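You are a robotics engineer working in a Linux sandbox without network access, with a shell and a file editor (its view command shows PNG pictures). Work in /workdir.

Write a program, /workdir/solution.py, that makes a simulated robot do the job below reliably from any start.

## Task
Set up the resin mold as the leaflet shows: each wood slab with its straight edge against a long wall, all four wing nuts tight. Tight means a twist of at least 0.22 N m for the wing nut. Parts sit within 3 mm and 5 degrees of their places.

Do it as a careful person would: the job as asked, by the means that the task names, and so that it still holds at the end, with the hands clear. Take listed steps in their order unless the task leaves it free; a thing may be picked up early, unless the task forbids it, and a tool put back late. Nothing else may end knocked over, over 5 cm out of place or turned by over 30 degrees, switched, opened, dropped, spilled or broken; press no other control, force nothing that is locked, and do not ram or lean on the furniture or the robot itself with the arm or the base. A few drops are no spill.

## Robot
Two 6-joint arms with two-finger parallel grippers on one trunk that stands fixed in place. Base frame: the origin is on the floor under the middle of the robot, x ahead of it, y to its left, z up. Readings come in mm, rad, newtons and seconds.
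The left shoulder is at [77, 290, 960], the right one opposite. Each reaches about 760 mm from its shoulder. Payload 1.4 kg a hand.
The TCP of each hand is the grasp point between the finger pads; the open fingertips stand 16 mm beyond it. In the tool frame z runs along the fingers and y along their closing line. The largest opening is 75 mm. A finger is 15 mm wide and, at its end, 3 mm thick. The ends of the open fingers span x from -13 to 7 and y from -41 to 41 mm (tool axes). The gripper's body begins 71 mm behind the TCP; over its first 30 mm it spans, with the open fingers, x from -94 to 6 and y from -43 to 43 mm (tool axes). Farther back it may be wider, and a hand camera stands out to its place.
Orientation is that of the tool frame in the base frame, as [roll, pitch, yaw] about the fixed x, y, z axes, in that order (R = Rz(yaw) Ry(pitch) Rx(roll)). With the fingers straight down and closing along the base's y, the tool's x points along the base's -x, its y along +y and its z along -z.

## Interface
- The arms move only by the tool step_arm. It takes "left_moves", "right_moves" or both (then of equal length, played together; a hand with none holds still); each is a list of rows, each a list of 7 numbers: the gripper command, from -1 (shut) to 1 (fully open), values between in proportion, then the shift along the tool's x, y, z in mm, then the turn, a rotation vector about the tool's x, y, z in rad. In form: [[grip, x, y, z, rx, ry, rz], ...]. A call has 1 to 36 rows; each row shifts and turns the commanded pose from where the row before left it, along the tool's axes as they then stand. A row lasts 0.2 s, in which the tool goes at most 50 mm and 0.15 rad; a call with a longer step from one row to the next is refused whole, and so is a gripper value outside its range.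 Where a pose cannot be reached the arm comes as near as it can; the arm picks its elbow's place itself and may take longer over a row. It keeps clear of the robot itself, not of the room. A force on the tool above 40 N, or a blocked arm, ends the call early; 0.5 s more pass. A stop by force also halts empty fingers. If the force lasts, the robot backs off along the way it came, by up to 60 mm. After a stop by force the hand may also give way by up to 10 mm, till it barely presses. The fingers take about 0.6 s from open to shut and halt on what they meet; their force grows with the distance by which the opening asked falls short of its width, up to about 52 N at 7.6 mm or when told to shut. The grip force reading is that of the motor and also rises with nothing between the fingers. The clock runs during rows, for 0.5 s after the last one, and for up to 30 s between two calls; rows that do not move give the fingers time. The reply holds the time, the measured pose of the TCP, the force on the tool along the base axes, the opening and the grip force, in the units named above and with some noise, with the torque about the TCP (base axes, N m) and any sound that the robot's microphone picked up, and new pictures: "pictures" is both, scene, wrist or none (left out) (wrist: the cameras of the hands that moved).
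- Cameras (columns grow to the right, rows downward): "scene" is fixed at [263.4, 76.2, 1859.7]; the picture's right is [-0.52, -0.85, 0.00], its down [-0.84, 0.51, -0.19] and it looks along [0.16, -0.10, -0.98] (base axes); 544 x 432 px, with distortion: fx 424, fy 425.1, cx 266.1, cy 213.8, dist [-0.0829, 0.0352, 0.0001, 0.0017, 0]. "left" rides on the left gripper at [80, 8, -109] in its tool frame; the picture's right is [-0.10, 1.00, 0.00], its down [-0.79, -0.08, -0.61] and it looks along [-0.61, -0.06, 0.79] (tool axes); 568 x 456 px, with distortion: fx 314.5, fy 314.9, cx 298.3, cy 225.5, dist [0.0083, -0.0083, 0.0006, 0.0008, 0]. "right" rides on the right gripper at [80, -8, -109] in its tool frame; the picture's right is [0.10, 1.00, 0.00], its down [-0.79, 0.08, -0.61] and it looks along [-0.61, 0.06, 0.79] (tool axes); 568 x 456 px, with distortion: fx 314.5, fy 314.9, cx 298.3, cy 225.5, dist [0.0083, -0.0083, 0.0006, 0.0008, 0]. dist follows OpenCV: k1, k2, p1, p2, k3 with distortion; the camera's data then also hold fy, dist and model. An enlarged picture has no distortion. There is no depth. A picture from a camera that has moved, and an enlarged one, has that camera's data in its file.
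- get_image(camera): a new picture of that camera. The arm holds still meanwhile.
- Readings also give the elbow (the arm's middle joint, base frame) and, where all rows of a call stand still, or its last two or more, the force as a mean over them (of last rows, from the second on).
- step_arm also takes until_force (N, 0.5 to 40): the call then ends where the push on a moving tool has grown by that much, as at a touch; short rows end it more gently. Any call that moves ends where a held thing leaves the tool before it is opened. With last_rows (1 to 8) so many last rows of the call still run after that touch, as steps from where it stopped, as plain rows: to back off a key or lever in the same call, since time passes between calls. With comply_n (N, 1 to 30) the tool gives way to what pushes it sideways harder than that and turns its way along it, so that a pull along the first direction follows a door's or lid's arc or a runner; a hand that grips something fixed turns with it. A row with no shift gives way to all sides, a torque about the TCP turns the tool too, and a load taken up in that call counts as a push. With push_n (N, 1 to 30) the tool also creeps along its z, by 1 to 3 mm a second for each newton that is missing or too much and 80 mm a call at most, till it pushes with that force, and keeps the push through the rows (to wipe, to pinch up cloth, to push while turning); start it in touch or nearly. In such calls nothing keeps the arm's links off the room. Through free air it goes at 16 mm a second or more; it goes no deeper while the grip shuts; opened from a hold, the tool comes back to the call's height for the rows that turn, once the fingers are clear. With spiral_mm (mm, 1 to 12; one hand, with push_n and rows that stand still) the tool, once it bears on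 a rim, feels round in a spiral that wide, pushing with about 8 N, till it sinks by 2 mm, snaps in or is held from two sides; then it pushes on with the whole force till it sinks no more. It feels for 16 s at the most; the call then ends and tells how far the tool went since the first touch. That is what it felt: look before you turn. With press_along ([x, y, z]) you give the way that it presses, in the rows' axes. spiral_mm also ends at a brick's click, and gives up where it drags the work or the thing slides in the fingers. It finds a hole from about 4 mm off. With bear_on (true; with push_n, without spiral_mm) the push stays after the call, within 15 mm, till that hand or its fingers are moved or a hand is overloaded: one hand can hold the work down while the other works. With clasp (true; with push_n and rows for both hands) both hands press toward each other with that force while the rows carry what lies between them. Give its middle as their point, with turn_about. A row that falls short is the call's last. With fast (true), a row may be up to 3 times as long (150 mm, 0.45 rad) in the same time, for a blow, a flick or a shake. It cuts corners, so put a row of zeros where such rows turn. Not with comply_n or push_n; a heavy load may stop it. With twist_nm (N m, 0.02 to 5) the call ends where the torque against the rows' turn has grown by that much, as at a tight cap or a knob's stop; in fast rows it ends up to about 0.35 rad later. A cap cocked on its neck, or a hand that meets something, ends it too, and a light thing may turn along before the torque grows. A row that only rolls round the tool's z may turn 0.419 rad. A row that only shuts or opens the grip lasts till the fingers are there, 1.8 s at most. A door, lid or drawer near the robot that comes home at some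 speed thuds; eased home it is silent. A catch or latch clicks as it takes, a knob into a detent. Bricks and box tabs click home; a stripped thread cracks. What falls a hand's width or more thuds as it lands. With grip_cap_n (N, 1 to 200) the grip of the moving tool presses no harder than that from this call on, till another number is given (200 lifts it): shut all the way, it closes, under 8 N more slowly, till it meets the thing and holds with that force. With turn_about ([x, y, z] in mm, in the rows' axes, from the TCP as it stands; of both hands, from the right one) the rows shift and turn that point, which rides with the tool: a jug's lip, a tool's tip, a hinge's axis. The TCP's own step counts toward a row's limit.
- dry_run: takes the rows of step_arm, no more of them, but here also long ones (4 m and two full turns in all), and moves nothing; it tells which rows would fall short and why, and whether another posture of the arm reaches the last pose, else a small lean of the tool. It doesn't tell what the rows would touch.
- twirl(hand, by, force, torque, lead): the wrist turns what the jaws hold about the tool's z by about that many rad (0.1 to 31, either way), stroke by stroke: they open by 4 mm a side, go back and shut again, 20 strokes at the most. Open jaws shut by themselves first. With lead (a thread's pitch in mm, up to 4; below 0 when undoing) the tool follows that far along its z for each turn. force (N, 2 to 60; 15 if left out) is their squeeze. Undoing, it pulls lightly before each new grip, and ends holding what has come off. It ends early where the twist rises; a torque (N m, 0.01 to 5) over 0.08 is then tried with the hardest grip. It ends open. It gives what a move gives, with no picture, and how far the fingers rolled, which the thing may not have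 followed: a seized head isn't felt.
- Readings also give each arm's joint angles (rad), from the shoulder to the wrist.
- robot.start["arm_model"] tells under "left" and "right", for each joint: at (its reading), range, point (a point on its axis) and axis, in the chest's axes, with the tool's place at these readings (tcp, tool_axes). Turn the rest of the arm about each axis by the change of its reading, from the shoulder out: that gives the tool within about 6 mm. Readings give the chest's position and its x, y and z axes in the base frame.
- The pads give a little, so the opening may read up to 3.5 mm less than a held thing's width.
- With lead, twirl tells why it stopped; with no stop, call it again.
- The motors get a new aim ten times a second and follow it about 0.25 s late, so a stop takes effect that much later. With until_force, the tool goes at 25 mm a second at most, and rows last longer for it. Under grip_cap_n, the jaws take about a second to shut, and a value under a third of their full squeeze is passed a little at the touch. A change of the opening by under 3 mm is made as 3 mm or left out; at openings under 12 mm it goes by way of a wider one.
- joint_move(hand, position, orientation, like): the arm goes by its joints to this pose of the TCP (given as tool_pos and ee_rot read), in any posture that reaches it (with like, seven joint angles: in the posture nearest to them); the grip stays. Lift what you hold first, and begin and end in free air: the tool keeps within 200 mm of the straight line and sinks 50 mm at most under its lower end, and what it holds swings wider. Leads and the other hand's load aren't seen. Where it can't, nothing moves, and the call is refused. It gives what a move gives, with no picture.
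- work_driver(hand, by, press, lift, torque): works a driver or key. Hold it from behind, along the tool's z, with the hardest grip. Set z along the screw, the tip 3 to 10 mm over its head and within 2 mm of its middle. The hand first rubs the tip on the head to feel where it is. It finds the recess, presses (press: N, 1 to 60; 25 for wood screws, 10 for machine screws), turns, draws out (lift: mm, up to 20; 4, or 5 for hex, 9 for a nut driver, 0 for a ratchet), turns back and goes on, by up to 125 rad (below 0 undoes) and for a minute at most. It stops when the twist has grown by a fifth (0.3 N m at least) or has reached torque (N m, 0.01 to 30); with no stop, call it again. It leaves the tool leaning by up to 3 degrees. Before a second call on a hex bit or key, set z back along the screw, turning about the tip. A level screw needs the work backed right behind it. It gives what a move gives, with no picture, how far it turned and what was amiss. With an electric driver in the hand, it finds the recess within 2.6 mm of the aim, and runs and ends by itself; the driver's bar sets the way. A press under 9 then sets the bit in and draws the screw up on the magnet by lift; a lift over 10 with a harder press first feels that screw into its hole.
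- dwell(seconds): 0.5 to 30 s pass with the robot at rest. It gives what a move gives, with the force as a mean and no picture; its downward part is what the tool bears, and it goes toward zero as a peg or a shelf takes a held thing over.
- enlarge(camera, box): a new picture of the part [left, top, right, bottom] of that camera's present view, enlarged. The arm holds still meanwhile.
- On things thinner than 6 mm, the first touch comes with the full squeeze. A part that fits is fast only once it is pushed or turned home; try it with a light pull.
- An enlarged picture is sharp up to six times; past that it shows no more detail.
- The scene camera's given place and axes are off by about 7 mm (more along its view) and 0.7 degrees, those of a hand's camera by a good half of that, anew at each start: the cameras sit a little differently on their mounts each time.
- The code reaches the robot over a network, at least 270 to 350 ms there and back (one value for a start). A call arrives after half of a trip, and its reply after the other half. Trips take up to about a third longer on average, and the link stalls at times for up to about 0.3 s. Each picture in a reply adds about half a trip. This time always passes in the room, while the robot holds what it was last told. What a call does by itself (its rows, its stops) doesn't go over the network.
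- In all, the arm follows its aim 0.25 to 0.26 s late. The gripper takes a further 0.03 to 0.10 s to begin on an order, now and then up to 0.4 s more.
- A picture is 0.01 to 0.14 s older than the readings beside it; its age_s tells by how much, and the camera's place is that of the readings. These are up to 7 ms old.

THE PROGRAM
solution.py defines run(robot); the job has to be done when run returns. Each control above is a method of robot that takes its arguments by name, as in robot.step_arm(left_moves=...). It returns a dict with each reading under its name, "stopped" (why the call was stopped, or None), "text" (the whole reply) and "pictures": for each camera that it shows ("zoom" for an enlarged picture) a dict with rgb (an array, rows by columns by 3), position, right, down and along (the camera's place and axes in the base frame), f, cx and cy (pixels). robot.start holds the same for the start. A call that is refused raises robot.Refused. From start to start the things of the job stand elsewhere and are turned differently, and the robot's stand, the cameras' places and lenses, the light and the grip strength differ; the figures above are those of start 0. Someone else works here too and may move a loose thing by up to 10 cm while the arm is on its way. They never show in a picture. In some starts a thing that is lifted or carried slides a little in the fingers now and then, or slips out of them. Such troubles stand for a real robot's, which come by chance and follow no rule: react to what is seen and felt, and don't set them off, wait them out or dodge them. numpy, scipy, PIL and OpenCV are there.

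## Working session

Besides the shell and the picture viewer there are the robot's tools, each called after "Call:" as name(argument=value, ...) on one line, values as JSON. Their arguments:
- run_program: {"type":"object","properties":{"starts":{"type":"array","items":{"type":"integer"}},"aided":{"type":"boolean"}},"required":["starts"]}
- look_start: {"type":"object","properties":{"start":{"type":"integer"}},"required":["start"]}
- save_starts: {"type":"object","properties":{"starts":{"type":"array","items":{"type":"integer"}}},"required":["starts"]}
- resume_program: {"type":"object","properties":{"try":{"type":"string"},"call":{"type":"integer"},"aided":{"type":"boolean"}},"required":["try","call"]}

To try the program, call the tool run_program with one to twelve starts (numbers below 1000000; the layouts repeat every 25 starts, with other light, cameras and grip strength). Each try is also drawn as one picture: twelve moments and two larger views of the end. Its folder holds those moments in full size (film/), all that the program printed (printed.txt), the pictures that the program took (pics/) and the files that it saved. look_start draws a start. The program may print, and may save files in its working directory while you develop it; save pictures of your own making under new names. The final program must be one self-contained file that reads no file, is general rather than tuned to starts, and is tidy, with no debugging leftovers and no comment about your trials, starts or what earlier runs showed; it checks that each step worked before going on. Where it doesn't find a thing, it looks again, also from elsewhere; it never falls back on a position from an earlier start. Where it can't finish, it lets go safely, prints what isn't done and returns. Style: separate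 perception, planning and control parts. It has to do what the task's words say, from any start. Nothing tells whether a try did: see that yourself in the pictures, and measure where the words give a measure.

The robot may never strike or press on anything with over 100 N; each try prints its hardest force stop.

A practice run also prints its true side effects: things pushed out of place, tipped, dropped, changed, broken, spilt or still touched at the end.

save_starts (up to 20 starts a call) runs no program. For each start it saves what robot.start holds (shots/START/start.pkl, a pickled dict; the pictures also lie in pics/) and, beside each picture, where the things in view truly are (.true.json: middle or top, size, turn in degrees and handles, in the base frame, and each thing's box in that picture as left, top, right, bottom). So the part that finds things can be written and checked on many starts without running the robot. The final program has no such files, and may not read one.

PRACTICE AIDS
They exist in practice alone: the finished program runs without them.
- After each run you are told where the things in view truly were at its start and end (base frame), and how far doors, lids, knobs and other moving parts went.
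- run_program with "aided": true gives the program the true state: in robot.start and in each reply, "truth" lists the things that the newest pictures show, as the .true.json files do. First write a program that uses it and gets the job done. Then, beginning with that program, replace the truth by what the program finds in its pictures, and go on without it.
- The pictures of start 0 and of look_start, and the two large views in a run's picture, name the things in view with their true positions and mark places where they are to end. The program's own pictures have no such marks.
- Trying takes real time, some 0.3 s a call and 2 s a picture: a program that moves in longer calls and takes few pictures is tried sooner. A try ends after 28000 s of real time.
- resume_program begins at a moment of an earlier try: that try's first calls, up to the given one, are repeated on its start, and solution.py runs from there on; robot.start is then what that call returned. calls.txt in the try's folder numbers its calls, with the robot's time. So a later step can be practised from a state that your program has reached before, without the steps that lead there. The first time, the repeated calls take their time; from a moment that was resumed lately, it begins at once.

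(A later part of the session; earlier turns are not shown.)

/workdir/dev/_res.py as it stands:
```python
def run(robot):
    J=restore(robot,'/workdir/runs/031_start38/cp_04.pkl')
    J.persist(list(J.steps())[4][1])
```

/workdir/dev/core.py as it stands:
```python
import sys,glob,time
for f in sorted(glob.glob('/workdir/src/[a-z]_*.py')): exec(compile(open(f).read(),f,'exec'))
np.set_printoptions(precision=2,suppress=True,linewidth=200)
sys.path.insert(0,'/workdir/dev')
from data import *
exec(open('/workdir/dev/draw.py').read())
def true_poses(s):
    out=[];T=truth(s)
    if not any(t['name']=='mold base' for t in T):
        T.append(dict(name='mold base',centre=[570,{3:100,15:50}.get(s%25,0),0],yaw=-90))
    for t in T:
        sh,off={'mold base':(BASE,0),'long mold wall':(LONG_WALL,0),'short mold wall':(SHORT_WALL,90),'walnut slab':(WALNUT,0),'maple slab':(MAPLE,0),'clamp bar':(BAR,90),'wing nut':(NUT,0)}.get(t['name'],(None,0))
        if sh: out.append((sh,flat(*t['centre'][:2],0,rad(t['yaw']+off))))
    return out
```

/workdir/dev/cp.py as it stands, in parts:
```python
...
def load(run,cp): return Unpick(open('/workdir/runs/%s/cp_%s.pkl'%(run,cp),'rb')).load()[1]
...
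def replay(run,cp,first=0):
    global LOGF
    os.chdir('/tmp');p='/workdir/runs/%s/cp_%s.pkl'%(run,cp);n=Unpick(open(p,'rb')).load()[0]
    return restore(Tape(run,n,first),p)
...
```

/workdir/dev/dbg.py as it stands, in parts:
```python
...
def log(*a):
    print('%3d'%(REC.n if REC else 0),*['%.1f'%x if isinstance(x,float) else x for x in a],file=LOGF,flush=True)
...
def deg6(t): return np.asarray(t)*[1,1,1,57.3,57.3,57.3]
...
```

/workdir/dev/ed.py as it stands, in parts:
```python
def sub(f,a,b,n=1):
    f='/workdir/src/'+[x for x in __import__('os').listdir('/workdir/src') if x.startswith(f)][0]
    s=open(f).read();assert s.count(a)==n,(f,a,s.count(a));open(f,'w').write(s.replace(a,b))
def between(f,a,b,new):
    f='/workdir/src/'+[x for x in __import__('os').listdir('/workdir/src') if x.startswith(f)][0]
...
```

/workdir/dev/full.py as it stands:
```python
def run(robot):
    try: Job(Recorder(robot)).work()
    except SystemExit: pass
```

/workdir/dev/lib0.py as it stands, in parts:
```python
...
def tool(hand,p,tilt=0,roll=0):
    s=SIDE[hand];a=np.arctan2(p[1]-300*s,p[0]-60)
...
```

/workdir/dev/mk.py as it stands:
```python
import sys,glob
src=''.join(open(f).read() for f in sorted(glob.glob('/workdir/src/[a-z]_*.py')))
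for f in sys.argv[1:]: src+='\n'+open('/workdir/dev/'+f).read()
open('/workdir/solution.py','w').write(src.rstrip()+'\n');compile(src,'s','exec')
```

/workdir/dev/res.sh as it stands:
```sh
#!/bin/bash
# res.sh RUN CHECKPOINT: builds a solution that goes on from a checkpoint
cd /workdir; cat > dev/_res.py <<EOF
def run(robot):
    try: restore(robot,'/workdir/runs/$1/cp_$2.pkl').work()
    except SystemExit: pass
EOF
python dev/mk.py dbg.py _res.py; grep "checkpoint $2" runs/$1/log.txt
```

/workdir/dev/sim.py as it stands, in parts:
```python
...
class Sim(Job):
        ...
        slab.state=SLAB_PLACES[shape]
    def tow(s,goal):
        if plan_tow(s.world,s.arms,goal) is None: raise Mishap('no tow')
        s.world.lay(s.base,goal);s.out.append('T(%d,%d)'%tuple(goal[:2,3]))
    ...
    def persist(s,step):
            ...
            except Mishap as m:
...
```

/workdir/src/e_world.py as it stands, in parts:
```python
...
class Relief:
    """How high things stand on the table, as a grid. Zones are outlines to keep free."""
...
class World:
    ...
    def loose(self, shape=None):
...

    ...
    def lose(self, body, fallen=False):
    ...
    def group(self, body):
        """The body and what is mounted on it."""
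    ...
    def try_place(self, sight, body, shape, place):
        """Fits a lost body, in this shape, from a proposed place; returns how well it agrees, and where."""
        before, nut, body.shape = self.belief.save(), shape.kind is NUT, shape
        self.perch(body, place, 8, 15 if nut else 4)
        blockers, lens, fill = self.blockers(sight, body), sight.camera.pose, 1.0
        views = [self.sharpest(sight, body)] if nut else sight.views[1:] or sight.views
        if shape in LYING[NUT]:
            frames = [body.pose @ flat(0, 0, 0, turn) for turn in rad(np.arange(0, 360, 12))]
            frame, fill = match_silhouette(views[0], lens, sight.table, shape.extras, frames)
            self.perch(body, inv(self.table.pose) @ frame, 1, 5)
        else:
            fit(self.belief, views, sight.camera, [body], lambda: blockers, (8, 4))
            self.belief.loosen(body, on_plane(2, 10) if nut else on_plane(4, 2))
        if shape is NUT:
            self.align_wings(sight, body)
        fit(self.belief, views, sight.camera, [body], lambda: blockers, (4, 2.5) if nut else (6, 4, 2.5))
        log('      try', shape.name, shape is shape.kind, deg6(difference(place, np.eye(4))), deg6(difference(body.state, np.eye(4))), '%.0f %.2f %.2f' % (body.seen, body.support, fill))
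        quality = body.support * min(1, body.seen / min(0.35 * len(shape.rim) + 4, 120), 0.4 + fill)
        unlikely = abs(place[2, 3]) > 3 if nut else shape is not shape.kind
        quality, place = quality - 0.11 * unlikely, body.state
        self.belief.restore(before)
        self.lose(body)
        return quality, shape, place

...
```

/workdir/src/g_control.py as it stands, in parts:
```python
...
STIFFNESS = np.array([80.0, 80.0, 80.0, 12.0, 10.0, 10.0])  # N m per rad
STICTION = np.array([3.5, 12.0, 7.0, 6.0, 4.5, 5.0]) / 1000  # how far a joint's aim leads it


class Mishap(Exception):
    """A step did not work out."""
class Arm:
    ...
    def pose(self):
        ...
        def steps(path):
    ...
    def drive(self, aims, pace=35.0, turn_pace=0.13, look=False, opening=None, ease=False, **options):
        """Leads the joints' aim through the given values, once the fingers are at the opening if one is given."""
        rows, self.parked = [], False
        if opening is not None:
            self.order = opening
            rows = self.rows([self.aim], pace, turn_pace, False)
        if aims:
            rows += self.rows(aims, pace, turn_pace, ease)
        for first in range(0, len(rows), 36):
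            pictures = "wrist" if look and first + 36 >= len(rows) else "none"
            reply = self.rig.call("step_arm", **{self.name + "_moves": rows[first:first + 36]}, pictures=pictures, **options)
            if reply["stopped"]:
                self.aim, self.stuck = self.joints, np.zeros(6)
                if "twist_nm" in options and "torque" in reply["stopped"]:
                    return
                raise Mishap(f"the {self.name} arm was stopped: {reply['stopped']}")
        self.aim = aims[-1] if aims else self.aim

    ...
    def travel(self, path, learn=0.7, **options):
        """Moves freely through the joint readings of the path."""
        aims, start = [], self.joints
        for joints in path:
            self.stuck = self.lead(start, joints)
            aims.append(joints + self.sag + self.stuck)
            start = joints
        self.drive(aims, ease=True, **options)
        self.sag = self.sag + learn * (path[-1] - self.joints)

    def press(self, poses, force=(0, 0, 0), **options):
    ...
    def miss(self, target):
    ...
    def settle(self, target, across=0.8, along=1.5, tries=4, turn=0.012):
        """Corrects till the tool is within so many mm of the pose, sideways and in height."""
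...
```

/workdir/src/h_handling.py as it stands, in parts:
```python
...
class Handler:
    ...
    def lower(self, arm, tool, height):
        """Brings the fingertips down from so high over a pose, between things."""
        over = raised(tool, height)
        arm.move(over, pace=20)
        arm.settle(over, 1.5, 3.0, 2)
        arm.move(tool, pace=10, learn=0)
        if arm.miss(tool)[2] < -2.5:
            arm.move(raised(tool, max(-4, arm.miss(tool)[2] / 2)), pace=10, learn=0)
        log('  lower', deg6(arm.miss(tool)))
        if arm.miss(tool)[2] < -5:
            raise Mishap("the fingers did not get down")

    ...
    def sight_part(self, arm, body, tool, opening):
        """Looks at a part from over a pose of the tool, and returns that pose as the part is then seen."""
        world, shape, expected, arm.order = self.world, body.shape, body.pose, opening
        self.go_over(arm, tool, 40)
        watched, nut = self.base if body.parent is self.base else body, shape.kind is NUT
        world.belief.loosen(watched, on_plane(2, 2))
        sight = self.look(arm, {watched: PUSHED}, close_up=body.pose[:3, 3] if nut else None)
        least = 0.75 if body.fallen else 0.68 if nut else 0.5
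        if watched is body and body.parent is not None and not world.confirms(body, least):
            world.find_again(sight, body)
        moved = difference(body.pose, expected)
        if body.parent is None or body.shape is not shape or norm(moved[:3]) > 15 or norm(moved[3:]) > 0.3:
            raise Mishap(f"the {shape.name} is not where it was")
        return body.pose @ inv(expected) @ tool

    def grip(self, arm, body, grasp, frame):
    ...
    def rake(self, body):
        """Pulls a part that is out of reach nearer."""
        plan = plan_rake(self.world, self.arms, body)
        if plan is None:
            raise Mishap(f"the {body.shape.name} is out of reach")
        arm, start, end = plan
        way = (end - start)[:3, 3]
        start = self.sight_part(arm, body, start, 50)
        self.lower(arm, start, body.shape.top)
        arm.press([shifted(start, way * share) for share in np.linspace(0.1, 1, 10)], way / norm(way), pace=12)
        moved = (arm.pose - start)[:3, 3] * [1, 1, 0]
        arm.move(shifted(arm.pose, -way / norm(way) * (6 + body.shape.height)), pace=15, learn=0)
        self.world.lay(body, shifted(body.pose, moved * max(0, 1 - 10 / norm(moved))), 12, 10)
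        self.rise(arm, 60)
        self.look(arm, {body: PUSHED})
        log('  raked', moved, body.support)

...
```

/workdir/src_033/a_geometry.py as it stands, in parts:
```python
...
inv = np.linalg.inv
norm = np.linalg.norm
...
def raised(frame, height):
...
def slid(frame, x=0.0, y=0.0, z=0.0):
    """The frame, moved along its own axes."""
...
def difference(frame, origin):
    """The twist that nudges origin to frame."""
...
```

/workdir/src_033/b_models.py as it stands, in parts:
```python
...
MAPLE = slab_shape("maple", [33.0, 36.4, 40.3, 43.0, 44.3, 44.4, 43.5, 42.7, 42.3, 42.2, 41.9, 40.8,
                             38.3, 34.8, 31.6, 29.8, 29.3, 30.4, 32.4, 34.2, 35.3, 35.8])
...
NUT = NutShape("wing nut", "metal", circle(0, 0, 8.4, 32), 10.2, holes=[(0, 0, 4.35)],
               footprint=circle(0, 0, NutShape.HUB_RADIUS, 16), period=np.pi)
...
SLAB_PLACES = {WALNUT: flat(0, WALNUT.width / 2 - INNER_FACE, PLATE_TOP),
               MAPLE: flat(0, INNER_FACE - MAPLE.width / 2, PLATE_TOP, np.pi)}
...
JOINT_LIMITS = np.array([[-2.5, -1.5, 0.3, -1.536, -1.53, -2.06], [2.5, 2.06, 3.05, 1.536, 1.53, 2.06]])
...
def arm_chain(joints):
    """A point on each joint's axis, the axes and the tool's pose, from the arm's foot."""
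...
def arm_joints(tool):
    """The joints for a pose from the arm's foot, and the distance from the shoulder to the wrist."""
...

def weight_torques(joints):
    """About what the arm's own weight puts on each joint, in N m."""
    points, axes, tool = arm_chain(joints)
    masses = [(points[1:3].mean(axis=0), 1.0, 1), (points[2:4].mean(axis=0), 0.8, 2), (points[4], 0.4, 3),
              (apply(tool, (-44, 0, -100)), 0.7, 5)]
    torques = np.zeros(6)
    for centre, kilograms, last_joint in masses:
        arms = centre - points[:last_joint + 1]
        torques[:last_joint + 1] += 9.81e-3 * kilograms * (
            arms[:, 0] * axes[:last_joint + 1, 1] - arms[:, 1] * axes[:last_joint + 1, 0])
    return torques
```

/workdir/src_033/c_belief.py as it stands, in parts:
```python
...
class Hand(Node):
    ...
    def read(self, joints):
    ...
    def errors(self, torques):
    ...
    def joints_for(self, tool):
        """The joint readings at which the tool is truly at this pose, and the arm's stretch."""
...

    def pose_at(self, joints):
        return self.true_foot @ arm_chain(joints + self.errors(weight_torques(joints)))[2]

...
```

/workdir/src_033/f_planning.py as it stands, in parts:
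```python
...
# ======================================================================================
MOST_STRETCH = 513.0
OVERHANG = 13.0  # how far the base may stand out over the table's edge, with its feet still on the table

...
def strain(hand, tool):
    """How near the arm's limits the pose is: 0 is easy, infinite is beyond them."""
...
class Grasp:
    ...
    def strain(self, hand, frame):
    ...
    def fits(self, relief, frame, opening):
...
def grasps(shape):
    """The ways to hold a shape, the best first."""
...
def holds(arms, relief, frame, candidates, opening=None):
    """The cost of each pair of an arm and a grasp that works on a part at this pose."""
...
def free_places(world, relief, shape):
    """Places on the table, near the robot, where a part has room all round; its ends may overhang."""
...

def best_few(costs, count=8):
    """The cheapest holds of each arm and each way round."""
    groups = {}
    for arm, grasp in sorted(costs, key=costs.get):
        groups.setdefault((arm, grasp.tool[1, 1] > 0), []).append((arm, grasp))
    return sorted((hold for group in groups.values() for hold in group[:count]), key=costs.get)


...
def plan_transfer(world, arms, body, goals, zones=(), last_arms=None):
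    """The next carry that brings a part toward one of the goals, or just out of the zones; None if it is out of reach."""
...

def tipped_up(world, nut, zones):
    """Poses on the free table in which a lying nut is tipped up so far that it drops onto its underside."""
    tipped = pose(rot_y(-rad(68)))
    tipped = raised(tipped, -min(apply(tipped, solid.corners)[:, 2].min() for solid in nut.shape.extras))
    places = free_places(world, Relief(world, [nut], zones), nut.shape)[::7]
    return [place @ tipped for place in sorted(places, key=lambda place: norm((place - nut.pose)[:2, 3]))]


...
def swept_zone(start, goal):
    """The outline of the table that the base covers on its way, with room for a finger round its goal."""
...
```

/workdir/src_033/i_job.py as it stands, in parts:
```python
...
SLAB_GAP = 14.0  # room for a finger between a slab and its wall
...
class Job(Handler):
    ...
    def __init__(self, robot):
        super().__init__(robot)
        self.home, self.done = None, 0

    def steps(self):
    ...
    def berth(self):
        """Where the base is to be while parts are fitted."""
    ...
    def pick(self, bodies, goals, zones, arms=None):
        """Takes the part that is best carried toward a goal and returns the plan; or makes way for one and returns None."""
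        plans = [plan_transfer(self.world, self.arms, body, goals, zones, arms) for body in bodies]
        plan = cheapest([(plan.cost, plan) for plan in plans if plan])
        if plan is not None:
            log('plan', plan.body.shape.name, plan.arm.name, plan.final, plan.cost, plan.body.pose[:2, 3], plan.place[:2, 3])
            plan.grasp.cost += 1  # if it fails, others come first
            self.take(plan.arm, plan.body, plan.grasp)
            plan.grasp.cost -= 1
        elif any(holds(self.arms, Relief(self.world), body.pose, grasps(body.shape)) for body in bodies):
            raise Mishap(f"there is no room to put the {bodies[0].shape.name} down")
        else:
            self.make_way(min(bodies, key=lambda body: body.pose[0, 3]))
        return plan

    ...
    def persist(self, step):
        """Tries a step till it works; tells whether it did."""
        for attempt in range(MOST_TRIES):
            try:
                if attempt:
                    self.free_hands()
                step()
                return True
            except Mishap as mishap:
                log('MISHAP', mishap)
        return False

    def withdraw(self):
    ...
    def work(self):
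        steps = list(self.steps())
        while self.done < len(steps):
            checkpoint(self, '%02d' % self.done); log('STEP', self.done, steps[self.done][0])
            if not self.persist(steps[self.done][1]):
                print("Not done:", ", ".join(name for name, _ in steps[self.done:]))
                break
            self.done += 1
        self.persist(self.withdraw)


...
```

```bash
cd /workdir; cat runs/037_start111/log.txt | cut -c1-200
```

```text
456 [ 0.294  0.9    0.9    1.2   -0.056  0.219] [ 0.294  0.89   0.907  1.192 -0.05   0.213] [ 507. -187.  886.] [-0.9, -0.8, -0.8] [0.0, 0.01, -0.01]
458 [ 0.294  0.9    0.9    1.47  -0.056  0.219] [ 0.298  0.895  0.91   1.413 -0.054  0.217] [ 457. -201.  896.] [0.8, -0.4, 0.7] [0.03, -0.07, 0.0]
460 [ 0.294  1.1    0.725  1.47  -0.056  0.219] [ 0.298  1.07   0.764  1.37  -0.055  0.216] [ 484. -193.  849.] [-2.2, -0.4, -0.7] [0.06, -0.13, -0.01]
462 [ 0.294  1.247  0.725  1.3   -0.056  0.219] [ 0.3    1.239  0.727  1.303 -0.055  0.217] [ 485. -194.  781.] [-0.8, 0.1, 0.7] [0.01, 0.01, -0.03]
464 [ 0.294  1.247  0.725  1.4   -0.056  0.219] [ 0.299  1.244  0.721  1.349 -0.054  0.217] [ 476. -197.  784.] [-0.4, 0.1, -0.4] [0.0, -0.04, -0.01]
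466 [ 0.294  1.247  0.725  1.472 -0.056  0.219] [ 0.298  1.244  0.727  1.353 -0.053  0.22 ] [ 474. -198.  783.] [-2.2, 0.2, -0.9] [0.06, -0.23, -0.01]
469 [ 0.294  1.247  0.725  1.472 -0.056  0.8  ] [ 0.3    1.248  0.732  1.355 -0.057  0.791] [ 489. -216.  780.] [0.8, -1.3, -1.1] [0.03, -0.2, -0.01]
471 [ 0.294  1.247  0.725  1.472 -0.056 -0.5  ] [ 0.298  1.245  0.742  1.353 -0.057 -0.494] [ 464. -169.  777.] [-1.8, -0.6, -0.8] [0.04, -0.17, 0.04]
473 [ 0.     1.247  0.725  1.472 -0.056  0.219] [ 0.008  1.246  0.735  1.351 -0.062  0.213] [ 484. -317.  782.] [-1.0, 0.0, -1.0] [-0.04, -0.23, -0.04]
475 [ 0.     0.9    0.9    1.2   -0.056  0.219] [ 0.006  0.912  0.906  1.199 -0.06   0.219] [ 519. -317.  878.] [0.0, 0.1, -0.8] [0.02, 0.0, 0.03]
```

```bash
cd /workdir; cat > dev/t42.py <<'EOF'
exec(open('/workdir/dev/cp.py').read())
np.set_printoptions(precision=3,suppress=True,linewidth=200)
J=load('033_start111','14');h=J.arms[1].hand
print(h.state[6:18])
for q in ([0.298,0.895,0.91,1.413,-0.054,0.217],[0.298,1.07,0.764,1.37,-0.055,0.216],[0.298,1.244,0.727,1.353,-0.053,0.22]):
    q=np.array(q);print(q+h.errors(weight_torques(q)),weight_torques(q))
for r,i,q in (('033_start101',1,[.86,.88,.6,1.46,0,0]),('033_start105',0,[0,1.1,.73,1.42,0,.76]),('033_start109',1,[.6,1.1,1.06,1.4,0,.1]),('033_start102',0,[0,1.01,.88,1.4,.18,2.]),('033_start111',1,[.8,.84,.68,1.4,0,0])):
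    h=load(r,'07').arms[i].hand;q=np.array(q);print(r,q+h.errors(weight_torques(q)))
EOF
python dev/t42.py
```

```text
[ 0.001  0.029 -0.013  0.092 -0.016 -0.012  0.     0.     0.001  0.008  0.028  0.   ]
[ 0.299  0.928  0.901  1.504 -0.069  0.205] [ 0.     8.465  3.616 -0.096  0.025 -0.   ]
[ 0.299  1.103  0.755  1.461 -0.07   0.204] [ 0.     9.085  3.633 -0.078  0.025  0.   ]
[ 0.299  1.277  0.718  1.443 -0.068  0.208] [ 0.     9.324  3.437 -0.227  0.024 -0.   ]
033_start101 [ 0.849  0.891  0.607  1.41   0.007 -0.015]
033_start105 [-0.008  1.117  0.729  1.335 -0.03   0.739]
033_start109 [0.591 1.11  1.078 1.356 0.004 0.143]
033_start102 [0.004 1.03  0.881 1.332 0.166 1.969]
033_start111 [ 0.802  0.871  0.673  1.493 -0.015 -0.011]
```

```bash
cd /workdir; cat > dev/t48.py <<'EOF'
exec(open('/workdir/dev/cp.py').read())
J=replay('033_start102','07');W=J.world
b=W.loose(MAPLE)[0]
place=slid(SLAB_PLACES[MAPLE],0,SLAB_GAP,0);goal=J.base.pose@place
st=holds(J.arms,Relief(W),b.pose,grasps(MAPLE))
ex=[g for g in grasps(MAPLE) if g.exact];en=holds(J.arms,Relief(W,[b]),goal,ex,release_opening)
d=lambda g:'%d/%d'%(g.tool[0,3],np.degrees(np.arcsin(g.tool[0,2])))
print([d(g) for a,g in st][:91]);print([(a.name[0],d(g),round(c,1)) for (a,g),c in en.items()])
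z=[swept_zone(J.base.pose,J.berth())]
old=best_few
for n in (8,16,40,200):
    best_few=lambda c:old(c,n)
    t=time.time();p=plan_transfer(W,J.arms,b,[goal],z);print(n,time.time()-t,p and (p.cost,p.arm.name,d(p.grasp),deg6(difference(p.place,np.eye(4)))))
print(W.outline.min(0),W.outline.max(0),[ (x.shape.name[:3],*x.pose[:2,3].round()) for x in W.loose()])
EOF
python dev/t48.py | sed 's/np.float64//g'
```

```text
['0/0', '-10/0', '-1/10', '-11/10', '-8/-11', '10/0', '-20/0', '8/10', '-21/10', '-18/-11', '-2/20', '-12/20', '-30/0', '7/20', '-22/20', '-31/10', '-28/-11', '-3/28', '-13/28', '-32/20', '6/28', '-23/28', '20/0', '-40/0', '18/10', '-4/35', '-41/10', '-38/-11', '-14/35', '-33/28', '17/20', '5/35', '-24/35', '-42/20', '30/0', '28/10', '-50/0', '-51/10', '16/28', '-5/43', '-48/-11', '-34/35', '-15/43', '-43/28', '27/20', '48/10', '4/43', '-25/43', '38/10', '-52/20', '15/35', '47/20', '26/28', '-44/35', '37/20', '-60/0', '-35/43', '-53/28', '-61/10', '-58/-11', '46/28', '58/10', '25/35', '36/28', '-62/20', '14/43', '-54/35', '-45/43', '57/20', '45/35', '35/35', '-63/28', '24/43', '56/28', '-55/43', '-64/35', '-73/0', '44/43', '34/43', '55/35', '-75/20', '-65/43', '70/20', '54/43', '-77/35', '68/35', '93/20', '91/35', '-96/0', '-98/20', '-100/35']
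[('l', '0/0', (1.0)), ('l', '0/0', (0.0)), ('l', '-10/0', (1.4)), ('l', '1/-10', (0.1)), ('l', '-8/-10', (0.1)), ('l', '10/0', (0.2)), ('l', '11/-10', (0.3)), ('l', '-18/-10', (0.3)), ('l', '2/-20', (0.3)), ('l', '-7/-20', (0.4)), ('l', '-30/0', (0.6)), ('l', '12/-20', (0.5)), ('l', '-28/-10', (0.6)), ('l', '3/-28', (0.7)), ('l', '-6/-28', (0.7)), ('l', '13/-28', (0.9)), ('l', '20/0', (0.9)), ('l', '-40/0', (1.1)), ('l', '18/10', (2.4)), ('l', '21/-10', (0.9)), ('l', '4/-35', (1.0)), ('l', '-38/-10', (1.0)), ('l', '-5/-35', (1.0)), ('l', '22/-20', (1.2)), ('l', '14/-35', (1.2)), ('l', '30/0', (1.4)), ('l', '30/0', (1.3)), ('l', '28/10', (2.4)), ('l', '31/-10', (1.4)), ('r', '16/28', (2.9)), ('l', '23/-28', (1.5)), ('l', '32/-20', (1.6)), ('l', '40/0', (1.7)), ('l', '40/0', (1.6)), ('l', '38/10', (2.4)), ('l', '41/-10', (1.7)), ('l', '0/0', (6.5)), ('l', '0/0', (5.5)), ('l', '2/-20', (5.8)), ('l', '20/0', (6.4)), ('l', '-40/0', (6.6)), ('l', '4/-35', (6.5)), ('l', '22/-20', (6.7)), ('l', '40/0', (7.2)), ('l', '40/0', (7.1))]
8 2.147664785385132 None
16 1.8110580444335938 ((4.481345883853226), 'right', '0/0', array([ 412. , -165. ,  738.8,    0. ,    0. ,  135. ]))
40 3.076881170272827 ((4.481345883853226), 'right', '0/0', array([ 412. , -165. ,  738.8,    0. ,    0. ,  135. ]))
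200 3.9405202865600586 ((4.481345883853226), 'right', '0/0', array([ 412. , -165. ,  738.8,    0. ,    0. ,  135. ]))
[ 340. -444.] [898. 654.] [('map', (496.0), (-172.0)), ('cla', (677.0), (537.0)), ('cla', (598.0), (412.0)), ('win', (577.0), (-325.0)), ('win', (556.0), (-241.0)), ('win', (519.0), (-350.0)), ('win', (451.0), (-268.0))]
```

```bash
cd /workdir; cat dev/ed.py; grep -n "joints_for" src/*.py | grep -v "\[0\]" | cut -c1-160; grep -c "joints_for(.*)\[0\]" src/*.py; grep -n "joints_for" dev/*.py | cut -d: -f1 | sort | uniq -c
```

```text
def sub(f,a,b,n=1):
    f='/workdir/src/'+[x for x in __import__('os').listdir('/workdir/src') if x.startswith(f)][0]
    s=open(f).read();assert s.count(a)==n,(f,a,s.count(a));open(f,'w').write(s.replace(a,b))
def between(f,a,b,new):
    f='/workdir/src/'+[x for x in __import__('os').listdir('/workdir/src') if x.startswith(f)][0]
    s=open(f).read();assert s.count(a)==1,(f,a,s.count(a));i=s.index(a);j=s.index(b,i+1) if b else len(s);open(f,'w').write(s[:i]+new+s[j:])
src/c_belief.py:66:    def joints_for(self, tool):
src/f_planning.py:16:    joints, stretch = hand.joints_for(tool)
src/a_geometry.py:0
src/b_models.py:0
src/c_belief.py:0
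src/d_vision.py:0
src/e_world.py:0
src/f_planning.py:3
src/g_control.py:2
src/h_handling.py:2
src/i_job.py:0
      1 dev/t43.py
      4 dev/x1.py
      1 dev/x2.py
      1 dev/x4.py
      1 dev/x6.py
      1 dev/x7.py
      3 dev/x9.py
```

```bash
cd /workdir; cp -r src src_037; python - <<'EOF'
exec(open('dev/ed.py').read())
import re,glob
for f in glob.glob('src/[fgh]_*.py'):
    s=open(f).read()
    # joints_for(...)[0] -> joints_for(...)
    out='';i=0
    while True:
        j=s.find('joints_for(',i)
        if j<0: out+=s[i:];break
        k=j+len('joints_for(');d=1
        while d: d+={'(':1,')':-1}.get(s[k],0);k+=1
        out+=s[i:k];i=k+3 if s[k:k+3]=='[0]' else k
    open(f,'w').write(out)
between('c_','    def joints_for(self, tool):','    def pose_at','''    def true_joints(self, tool):
        """How the joints truly stand with the tool at this pose, and the arm's stretch."""
        return arm_joints(inv(self.true_foot) @ tool)

    def readings(self, true_joints):
        return true_joints - self.errors(weight_torques(true_joints))

    def joints_for(self, tool):
        """The joint readings at which the tool is truly at this pose, or as near it as the arm reaches."""
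        return bent(self.readings(self.true_joints(tool)[0]), 0.42)

''')
sub('b_','def weight_torques(joints):','''def bent(joints, least):
    """The joints with the elbow bent by at least so much; a straight arm is not under control."""
    return joints + max(0, least - joints[2]) * np.array([0, -0.49, 1, -0.51, 0, 0])


def weight_torques(joints):''')
sub('f_','''    joints, stretch = hand.joints_for(tool)
    room = np.minimum(joints - JOINT_LIMITS[0], JOINT_LIMITS[1] - joints).min()
''','''    true_joints, stretch = hand.true_joints(tool)
    joints = hand.readings(true_joints)
    room = min(*(joints - JOINT_LIMITS[0]), *(JOINT_LIMITS[1] - joints), MOST_PITCH - true_joints[3])
''')
sub('f_','MOST_STRETCH = 513.0\n','MOST_STRETCH, MOST_PITCH = 513.0, 1.5\n')
sub('g_','''# how far a joint's aim leads it
''','''# how far a joint's aim leads it
MOST_SAG = np.array([0.03, 0.09, 0.11, 0.08, 0.04, 0.06])
''')
sub('g_','''        rows, self.parked = [], False
''','''        rows, aims, self.parked = [], [bent(aim, 0.33) for aim in aims], False
''')
sub('g_','''        self.sag = self.sag + learn * (path[-1] - self.joints)
''','''        if norm((arm_chain(path[-1])[2] - arm_chain(self.joints)[2])[:3, 3]) > 35:
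            self.aim, self.sag, self.stuck = self.joints, np.zeros(6), np.zeros(6)
            raise Mishap(f"the {self.name} arm did not get where it was sent")
        self.sag = np.clip(self.sag + learn * (path[-1] - self.joints), -MOST_SAG, MOST_SAG)
''')
sub('h_','''        arm.settle(over, 1.5, 3.0, 2)
''','''        arm.settle(over, 1.5, 3.0, 2)
        log('  over', deg6(arm.miss(over)))
        if norm(arm.miss(over)[:2]) > 7:
            raise Mishap("the fingers did not get over their place")
''')
sub('h_','''        return body.pose @ inv(expected) @ tool
''','''        tool = body.pose @ inv(expected) @ tool
        if strain(arm.hand, tool) == np.inf:
            raise Mishap(f"the {shape.name} lies beyond the reach of this grasp")
        return tool
''')
sub('i_','''plan.grasp.cost += 1  #''','''plan.grasp.cost += 2  #''')
sub('i_','''plan.grasp.cost -= 1''','''plan.grasp.cost -= 2''')
EOF
grep -h "lower \[" runs/03[13]*/log.txt | sed 's/.*\[//;s/\]//' | python -c "
import sys,numpy as np
A=np.array([list(map(float,l.split())) for l in sys.stdin]);d=np.hypot(A[:,0],A[:,1]);print(len(d),np.sort(d)[::-1][:25])"
```

```text
487 [114.44811051  47.16661955  40.94007816  15.93549497  15.19210321
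   4.9979996    4.25205833   4.21070065   3.84707681   3.67695526
   3.48281495   3.44818793   3.4          3.37342556   3.35410197
   3.20624391   3.17647603   3.08868904   3.05941171   3.0016662
   2.90688837   2.82311884   2.81780056   2.7784888    2.77308492]
```

```bash
cd /workdir; python - <<'EOF'
exec(open('dev/ed.py').read())
sub('h_','''        if strain(arm.hand, tool) == np.inf:
''','''        if norm((arm.hand.pose_at(arm.hand.joints_for(tool)) - tool)[:3, 3]) > 1.5:
''')
between('f_','def best_few(costs, count=8):','def tipped_up','''def best_few(costs, count):
    """The cheapest holds of each arm and each way round, with their costs."""
    groups = {}
    for arm, grasp in sorted(costs, key=costs.get):
        groups.setdefault((arm, grasp.tool[1, 1] > 0), []).append((arm, grasp))
    return {hold: costs[hold] for hold in sorted((hold for group in groups.values() for hold in group[:count]), key=costs.get)}


class Transfer:
    """One carry of a part: by which arm, in which grasp and to which pose; final unless to a stop on the way."""

    def __init__(self, cost, body, hold, place, final):
        self.cost, self.body, (self.arm, self.grasp), self.place, self.final = cost, body, hold, place, final


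def release_opening(grasp):
    return grasp.opening if grasp.shape.kind is NUT else grasp.width + 6


def plan_stop(relief, body, places, firsts, seconds, best):
    """A carry in one of the first holds to a place from which one of the second goes on, if that beats the best."""
    def first_fit(costs, place):
        for (arm, grasp), cost in costs.items():
            cost += grasp.cost / 2 + grasp.strain(arm.hand, place)
            if cost < np.inf and grasp.fits(relief, place, grasp.opening):
                return cost, (arm, grasp)
        return np.inf, None

    for place in sorted(places, key=lambda place: norm(place[:2, 3] - body.pose[:2, 3])):
        toll = 2 + norm(place[:2, 3] - body.pose[:2, 3]) / 250
        if best and toll + min(firsts.values()) + min(seconds.values(), default=0) > best.cost:
            break
        onward = first_fit(seconds, place)[0] if seconds else 0
        cost, hold = first_fit(firsts, place) if onward < np.inf else (np.inf, None)
        if toll + cost + onward < (best.cost if best else np.inf):
            best = Transfer(toll + cost + onward, body, hold, place, False)
    return best


def plan_transfer(world, arms, body, goals, zones=(), last_arms=None):
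    """The next carry that brings a part toward one of the goals, or just out of the zones; None if there is none."""
    shape, others = body.shape, Relief(world, [body])
    starts = holds(arms, Relief(world), body.pose, grasps(shape))
    exact = [grasp for grasp in grasps(shape) if grasp.exact]
    ends, goal_of = {}, {}
    for goal in goals:
        for (arm, grasp), cost in holds(last_arms or arms, others, goal, exact, release_opening).items():
            cost += grasp.strain(arm.hand, raised(goal, 55)) / 2
            if cost < ends.get((arm, grasp), np.inf):
                ends[arm, grasp], goal_of[arm, grasp] = cost, goal
    plans = [Transfer(starts[hold] + ends[hold], body, hold, goal_of[hold], True) for hold in ends if hold in starts]
    best = min(plans, key=lambda plan: plan.cost, default=None)
    if not starts or (goals and not ends) or (best and best.cost < 4):
        return best
    places = free_places(world, Relief(world, [body], zones), shape)
    best = (plan_stop(others, body, places, best_few(starts, 8), best_few(ends, 8), best)
            or plan_stop(others, body, places, best_few(starts, 60), best_few(ends, 60), None))
    if best is None:
        # Two stops are needed: the first one only has to be well away from here.
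        places = [place for place in places if norm(difference(place, body.pose) * [1, 1, 0, 0, 0, 100]) > 120]
        best = plan_stop(others, body, places, best_few(starts, 60), {}, None)
        if best:
            best.cost += 20
    return best


''')
sub('i_','''        self.persist(self.withdraw)
''','''        self.persist(self.withdraw)
''')
EOF
sed -i 's/def tow(s,goal):/def tow(s,goal,slack=0):/' dev/sim.py; python dev/mk.py dbg.py full.py; (MOVE=1 timeout 560 python dev/sim.py $(seq 0 12) > /tmp/s1.txt 2>&1 &  MOVE=1 timeout 560 python dev/sim.py $(seq 13 24) > /tmp/s2.txt 2>&1; wait); cut -c1-200 /tmp/s1.txt /tmp/s2.txt
```

```text
0 38s loL shR> shL> T(420,0) ~ loL> loL ~ shL shR waR> waR maR clL clL T(420,300) wiR> wiL wiR> wiL wiR> wiL wiR> wiL T(570,0)
1 38s loL shL> shL> T(420,150) loL shL shL waL maR clL ~ ~ clL T(420,300) wiR> ~ wiL wiR> wiL wiR> ~ wiL wiR> wiL T(570,150)
2 61s ~ loL shL> ~ shR> ~ T(420,100) loL ~ shL shR waR> waR maR ~ clL rake ~ clL T(420,300) ~ wiR> ~ ~ wiL wiR> wiL wiR> wiL ~ ~ wiR> ~ wiL T(570,100)
3 60s loL ~ ~ shL> shR> T(420,100) loL ~ shL ~ shR ~ waR> ~ waR> waR maR clL ~ clL T(420,300) wiR> wiL wiR> wiL ~ ~ wiR> wiL wiR> wiL T(570,100)
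4 46s loL shR> ~ shL> T(420,0) loL> loL shL ~ shR waR> waR maR clL clL T(420,300) ~ wiR> wiL wiR> wiL wiR> wiL wiR> ~ wiL T(570,0)
5 33s loL shL> ~ shR> T(420,150) loL shL shR waR maR ~ clL rake clL T(420,300) wiR> wiL wiR> wiL ~ wiR> wiL wiR> wiL T(570,150)
6 50s loL ~ shL> ~ ~ shR> T(420,50) loL> loL ~ ~ shL ~ ~ shR waR> waR maR clL clL T(420,300) ~ wiR> wiL wiR> wiL ~ wiR> wiL wiR> wiL T(570,50)
7 49s loL shL> shR> T(420,0) loL> loL ~ shL shR waR> ~ ~ waR maR clL clL T(420,300) wiR> wiL wiR> wiL ~ wiR> ~ wiR> wiL wiR> wiL T(570,0)
8 39s loL shR> ~ shL> T(420,0) loL> loL shL shR waR> waR ~ ~ maR clL clL T(420,300) wiR> wiL wiR> wiL wiR> wiL ~ wiR> wiL T(570,0)
9 60s loL shL> shL> T(420,50) loL> loL ~ shL shL waR> waR ~ ~ maR ~ clL ~ rake clL T(420,300) ~ wiR> wiL wiR> wiL ~ wiR> ~ wiL wiR> ~ ~ wiR> wiL T(570,50)
10 61s loL shL> shR> T(420,0) loL> ~ ~ ~ ~ loL ~ shL shR waR> waR maR> maR clL rake ~ clL T(420,300) ~ ~ wiR> wiL wiR> wiL wiR> ~ wiR> wiL wiR> wiL T(570,0)
13 42s ~ ~ loL ~ shL> ~ shL> T(400,200) loL shL shL waL maR> maL clL ~ clL wiR> wiL ~ ~ ~ wiR> wiL wiR> wiL wiR> ~ wiL T(520,200)
14 53s loL ~ ~ ~ shR> shL> T(420,0) loL shL shR waR> waR ~ maR ~ clL clL T(420,300) ~ wiR> wiL wiR> ~ wiL wiR> wiL wiR> ~ wiR> wiL T(570,0)
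15 40s loL shR> shL> T(420,50) loL> ~ ~ loL ~ shL shR ~ waR> waR maR ~ clL clL T(420,300) wiR> wiL ~ wiR> wiL wiR> wiL wiR> wiL T(570,50)
16 52s ~ loL shL> shR> T(420,0) loL> ~ loL ~ shL ~ maR> shR ~ ~ ~ waR> waR maR clL rake clL T(420,300) wiR> wiL ~ wiR> wiL wiR> wiL wiR> wiL T(570,0)
17 63s loL ~ ~ ~ shR> shL> T(420,0) loL> loL shL shR waR> ~ waR ~ maR clL clL T(420,300) ~ ~ wiR> ~ wiL wiR> wiL wiR> wiL ~ wiR> ~ wiL T(570,0)
18 95s loL shR> shL> T(420,50) ~ loL shL shR ~ waR> waR maR clL clL T(420,300) wiR> ~ wiR> ~ ~ ~ wiR> ~ wiL ~ wiR> wiL wiR> wiL ~ wiR> wiL T(570,50)
19 50s loL shL> shR> T(420,0) ~ ~ loL> ~ ~ loL ~ shL ~ shR waR> waR maR ~ clL clL> clL T(420,-300) ~ wiR ~ wiR> wiR wiR> wiR wiR> ~ ~ ~ wiR T(570,0)
20 78s loL ~ shL> shR> T(420,50) loL> loL shL ~ shR waR> ~ waR maR clL clL T(420,300) wiR> wiL ~ wiR> ~ wiR> ~ wiR> wiL wiR> ~ ~ wiL wiR> wiL T(570,50)
```

```bash
cd /workdir; python - <<'EOF'
exec(open('dev/ed.py').read())
sub('e_','''        unlikely = abs(place[2, 3]) > 3 if nut else shape is not shape.kind
        quality, place = quality - 0.11 * unlikely, body.state
''','''        unlikely = abs(place[2, 3]) > 3 if nut else shape is not shape.kind
        too_small = nut and norm((body.pose - lens)[:3, 3]) > 1.7 * views[0].focal[0]
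        quality, place = quality - 0.11 * unlikely - too_small, body.state
''')
sub('h_','''        if plan is None:
            raise Mishap(f"the {body.shape.name} is out of reach")
''','''        if plan is None:
            self.world.lose(body, fallen=True)
            raise Mishap(f"the {body.shape.name} is out of reach")
''')
sub('i_','''            except Mishap as mishap:
                log('MISHAP', mishap)
        return False
''','''            except Exception as trouble:  # whatever it was, the next try begins from free hands
                self.trouble = trouble
                log('MISHAP', trouble if isinstance(trouble, Mishap) else traceback.format_exc())
        return False
''')
sub('i_','''        self.home, self.done = None, 0
''','''        self.home, self.done, self.trouble = None, 0, None
''')
sub('i_','''print("Not done:", ", ".join(name for name, _ in steps[self.done:]))''','''print(f"Not done, as {self.trouble}:", ", ".join(name for name, _ in steps[self.done:]))''')
EOF
bash dev/res.sh 033_start111 14
```

```text
454 checkpoint 14
```

Call:
resume_program(try="033_start111", call=454)

```text
start 111: the program ran to its end; ended at 1570 s after 104 calls; force stops 0; side effects: none; picture: runs/038_start111/film.png
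truly, at the start (base frame, mm): long mold wall middle [559.0, 241.0, 753.0], turned -10.0 degrees; short mold wall middle [425.0, 108.0, 753.0], turned 4.0 degrees; walnut slab middle [550.0, -138.0, 749.0], turned -3.0 degrees; clamp bar middle [454.0, 372.0, 749.0], turned -92.0 degrees; long mold wall middle [514.0, 309.0, 753.0], turned -1.0 degrees; short mold wall middle [407.0, -58.0, 753.0], turned -172.0 degrees; maple slab middle [578.0, -242.0, 749.0], turned 8.0 degrees; clamp bar middle [628.0, 438.0, 749.0], turned 163.0 degrees; wing nut middle [425.0, -253.0, 750.0], turned -31.0 degrees; wing nut middle [523.0, -315.0, 750.0], turned 175.0 degrees; wing nut middle [593.0, -317.0, 750.0], turned 158.0 degrees; wing nut middle [759.0, -298.0, 750.0], turned -77.0 degrees; mold base middle [570.0, 50.0, 772.0], turned -90.0 degrees
truly, at the end (base frame, mm): long mold wall middle [646.0, 54.0, 768.0], turned 89.0 degrees; short mold wall middle [565.0, 171.0, 768.0], turned 89.0 degrees; walnut slab middle [518.0, 54.0, 764.0], turned -91.0 degrees; clamp bar middle [565.0, 117.0, 782.0], turned -91.0 degrees; long mold wall middle [483.0, 57.0, 768.0], turned -91.0 degrees; short mold wall middle [561.0, -61.0, 768.0], turned 89.0 degrees; maple slab middle [611.0, 53.0, 764.0], turned 89.0 degrees; clamp bar middle [564.0, -5.0, 782.0], turned 89.0 degrees; wing nut middle [484.0, 117.0, 801.0], turned 66.0 degrees; wing nut middle [482.0, -3.0, 801.0], turned -138.0 degrees; wing nut middle [644.0, -5.0, 801.0], turned -136.0 degrees; wing nut middle [646.0, 115.0, 801.0], turned -119.0 degrees
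```

```bash
cd /workdir; grep -v -E "try|twist|stroke|look" runs/038_start111/log.txt | cut -c1-150 | head -50; bash dev/res.sh 033_start108 14
```

```text
454 checkpoint 14
454 STEP 14 a wing nut
454 plan wing nut right False 2.9 [ 453.2 -207.2] [ 444. -215.]
458   over [ 0.6  0.3  0.8 -0.1 -0.1 -0. ]
459   lower [-0.5 -1.  -0.5  0.  -0.1 -0.2]
460   shut 35.6 36.0
461   held [ 1.  -0.1  0.2 -0.1  0.   0.2]
464    text: stopped in row 3 (right hand): the held thing left the tool; the commanded pose is now the measured one
464 MISHAP the right arm was stopped: stopped in row 3 (right hand): the held thing left the tool; the commanded pose is now the measured one
472   down [-2.1  0.5 -1.7  0.   0.7 -0.2]
483    found wing nut True 0.95 [ 431.5 -251.7   -0.    -0.    -0.    59.6] False
483 survey lost []
483 plan wing nut right False 2.7 [ 431.5 -251.7] [356. -90.]
486   over [ 1.  -0.2  0.3 -0.  -0.2 -0.1]
487   lower [ 0.2  0.3 -0.1  0.   0.2 -0.1]
488   shut 16.7 17.8
489   held [-0.5  0.  -0.7  0.  -0.3 -0.2]
492   down [-2.5 -2.3  0.3 -0.5  0.5 -0. ]
495 plan wing nut left True 0.0 [353.2 -92.4] [501.  232.5]
500   over [-0.1 -0.8  2.2 -0.1  0.1 -0.1]
501   lower [ 0.5  0.  -0.9  0.   0.   0.1]
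502   shut 16.7 17.8
503   held [ 0.2 -0.  -0.6 -0.1 -0.5 -0.3]
505   line [-0.4  0.6  1.  -0.2 -0.2 -0. ]
506   work [ 0.2  1.3 -7.3  0.4 -0.2  0.4]
509   nut seen 8.0 [-0.2 -0.   1.5 -0.  -0.1  0.4] 363.9 0.9
519   nut seen 5.5 [ 0.   0.   0.   0.  -0.   6.5] 365.9 0.9
529   nut seen 2.9 [ 0.   0.  -0.1  0.   0.   0.5] 292.4 0.9
536    text: stopped in row 8 (left hand): the torque grew by the amount asked; the commanded pose is now the measured one
542   nut seen 1.5 [ 0.  -0.   0.7 -0.   0.  22.2] 297.6 0.9
542 checkpoint 15
542 STEP 15 putting the mold back
544   over [ 0.1  1.  -0.1 -0.2  0.   0.2]
545   lower [ 0.8 -0.3  0.3 -0.1  0.1 -0.1]
546   tow [ 146.3 -244.1] 9.0 [-1.5  0.   0.1 -0.6]
547   tow [ 117.4 -192.3] 9.1 [-1.8 -0.5 -0.2  0.5]
548   tow [  84.9 -139.3] 8.8 [-2.  -0.6 -0.2  1.5]
549   tow [ 59.3 -92.8] 9.7 [-2.4 -1.4 -1.4  2.3]
550   tow [ 28.5 -39.3] 9.4 [-2.5 -0.4 -1.2  1.1]
551   tow [ 3.2 -0.9] 9.8 [-2.5 -0.3 -0.9  1. ]
554   towed [-5.4  6.8  1.5  0.  -0.  -0.9]
430 checkpoint 14
```

Call:
resume_program(try="033_start108", call=430)

```text
start 108: the program ran to its end; ended at 1520 s after 92 calls; force stops 0; side effects: none; picture: runs/039_start108/film.png
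truly, at the start (base frame, mm): long mold wall middle [492.0, 198.0, 753.0], turned -1.0 degrees; short mold wall middle [434.0, -3.0, 753.0], turned 179.0 degrees; walnut slab middle [542.0, -198.0, 749.0], turned 1.0 degrees; clamp bar middle [549.0, 317.0, 749.0], turned -91.0 degrees; long mold wall middle [564.0, 262.0, 753.0], turned -5.0 degrees; short mold wall middle [394.0, -124.0, 753.0], turned -2.0 degrees; maple slab middle [574.0, -293.0, 749.0], turned 8.0 degrees; clamp bar middle [544.0, 446.0, 749.0], turned 18.0 degrees; wing nut middle [530.0, -460.0, 750.0], turned 112.0 degrees; wing nut middle [633.0, -380.0, 750.0], turned 16.0 degrees; wing nut middle [600.0, -444.0, 750.0], turned 93.0 degrees; wing nut middle [766.0, -436.0, 750.0], turned -67.0 degrees; mold base middle [570.0, 0.0, 772.0], turned -90.0 degrees
truly, at the end (base frame, mm): long mold wall middle [642.0, -3.0, 768.0], turned 91.0 degrees; short mold wall middle [563.0, -120.0, 768.0], turned 91.0 degrees; walnut slab middle [514.0, -6.0, 764.0], turned -89.0 degrees; clamp bar middle [559.0, 56.0, 782.0], turned -89.0 degrees; long mold wall middle [479.0, -5.0, 768.0], turned -89.0 degrees; short mold wall middle [558.0, 112.0, 768.0], turned -89.0 degrees; maple slab middle [607.0, -2.0, 764.0], turned 91.0 degrees; clamp bar middle [562.0, -65.0, 782.0], turned 91.0 degrees; wing nut middle [479.0, 55.0, 801.0], turned 94.0 degrees; wing nut middle [480.0, -65.0, 801.0], turned 50.0 degrees; wing nut middle [641.0, 57.0, 801.0], turned 66.0 degrees; wing nut middle [642.0, -63.0, 801.0], turned 49.0 degrees
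```

```bash
cd /workdir; grep -v -E "try|twist|stroke|tow" runs/039_start108/log.txt | cut -c1-150 | head -40; python dev/mk.py dbg.py full.py
```

```text
430 checkpoint 14
430 STEP 14 a wing nut
430 plan wing nut right False 11.6 [ 764.8 -431.5] [ 492. -490.]
432    look r 406 0.45 win 406 0.45
435    look r 407 0.52 win 407 0.52
435    found wing nut True 0.88 [ 774.4 -434.    -0.     0.     0.   113.5] False
435 MISHAP the wing nut lies beyond the reach of this grasp
438 plan wing nut right False 15.9 [ 773.7 -434. ] [ 492. -490.]
440    look r 414 0.47 win 414 0.47
443    look r 407 0.40 win 407 0.40
443    found wing nut True 0.79 [ 769.6 -430.8   -0.     0.     0.   112.7] False
446   over [-1.3  1.7 -4.9  0.1  0.5  0.1]
448   lower [-1.8  1.1 -3.7  0.4  0.8  0.2]
449   shut 2.6 17.8
450    look r 0 0.00 
450   held [4.9 0.  0.6 0.  0.8 0. ]
451    look r 105 0.84 lon 26 0.49
453   down [-0.9  0.3 -0.8  0.1  0.2 -0.3]
456    look r 265 0.51 lon 30 0.63 win 172 0.34
458    look r 270 0.49 win 179 0.29
458    found wing nut True 0.75 [ 503.3 -493.2   -0.    -0.    -0.   172.4] False
458 plan wing nut right True 0.9 [ 503.4 -493.2] [ 505.1 -332.5]
460    look r 510 0.83 
463   over [-1.8  0.5 -4.2 -0.   0.3  0. ]
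464   lower [ 0.6  0.8  2.4  0.1  0.1 -0. ]
465   shut 16.7 17.8
466    look r 262 0.89 lon 44 0.66
466   held [-1.  -0.1 -2.7 -0.  -0.4  0. ]
467    look r 1026 0.91 win 26 0.65
468    look r 982 0.91 
468   line [-0.5  0.5  0.3  0.3 -0.1  0.1]
469   work [-0.3 -1.3 -4.8 -0.1 -0.   0.2]
472    look r 1364 0.92 cla 59 0.69 win 57 0.67
472   nut seen 9.0 [-0.1 -0.1 -0.   0.  -0.2  1.2] 319.8 0.9
482    look r 1393 0.86 win 377 0.63
482   nut seen 6.4 [-0.  -0.  -0.1 -0.1 -0.1  6.6] 375.9 0.9
492    look r 1302 0.91 win 49 0.63
492   nut seen 3.8 [-0.   0.  -0.1 -0.  -0.1 -0.1] 302.8 0.8
499    text: stopped in row 8 (right hand): the torque grew by the amount asked; the commanded pose is now the measured one
505    look r 1196 0.75 mol 17 0.00 sho 22 0.23 cla 96 0.64 win 295 0.51 win 40 0.58
```

```bash
cd /workdir; cat dev/full.py; python dev/mk.py dbg.py full.py; rm -rf src_040; cp -r src src_040; tail -5 solution.py
```

```text
def run(robot):
    try: Job(Recorder(robot)).work()
    except SystemExit: pass
    return restore(TapeThenLive(robot,run,n,call),p)

def run(robot):
    try: Job(Recorder(robot)).work()
    except SystemExit: pass
```

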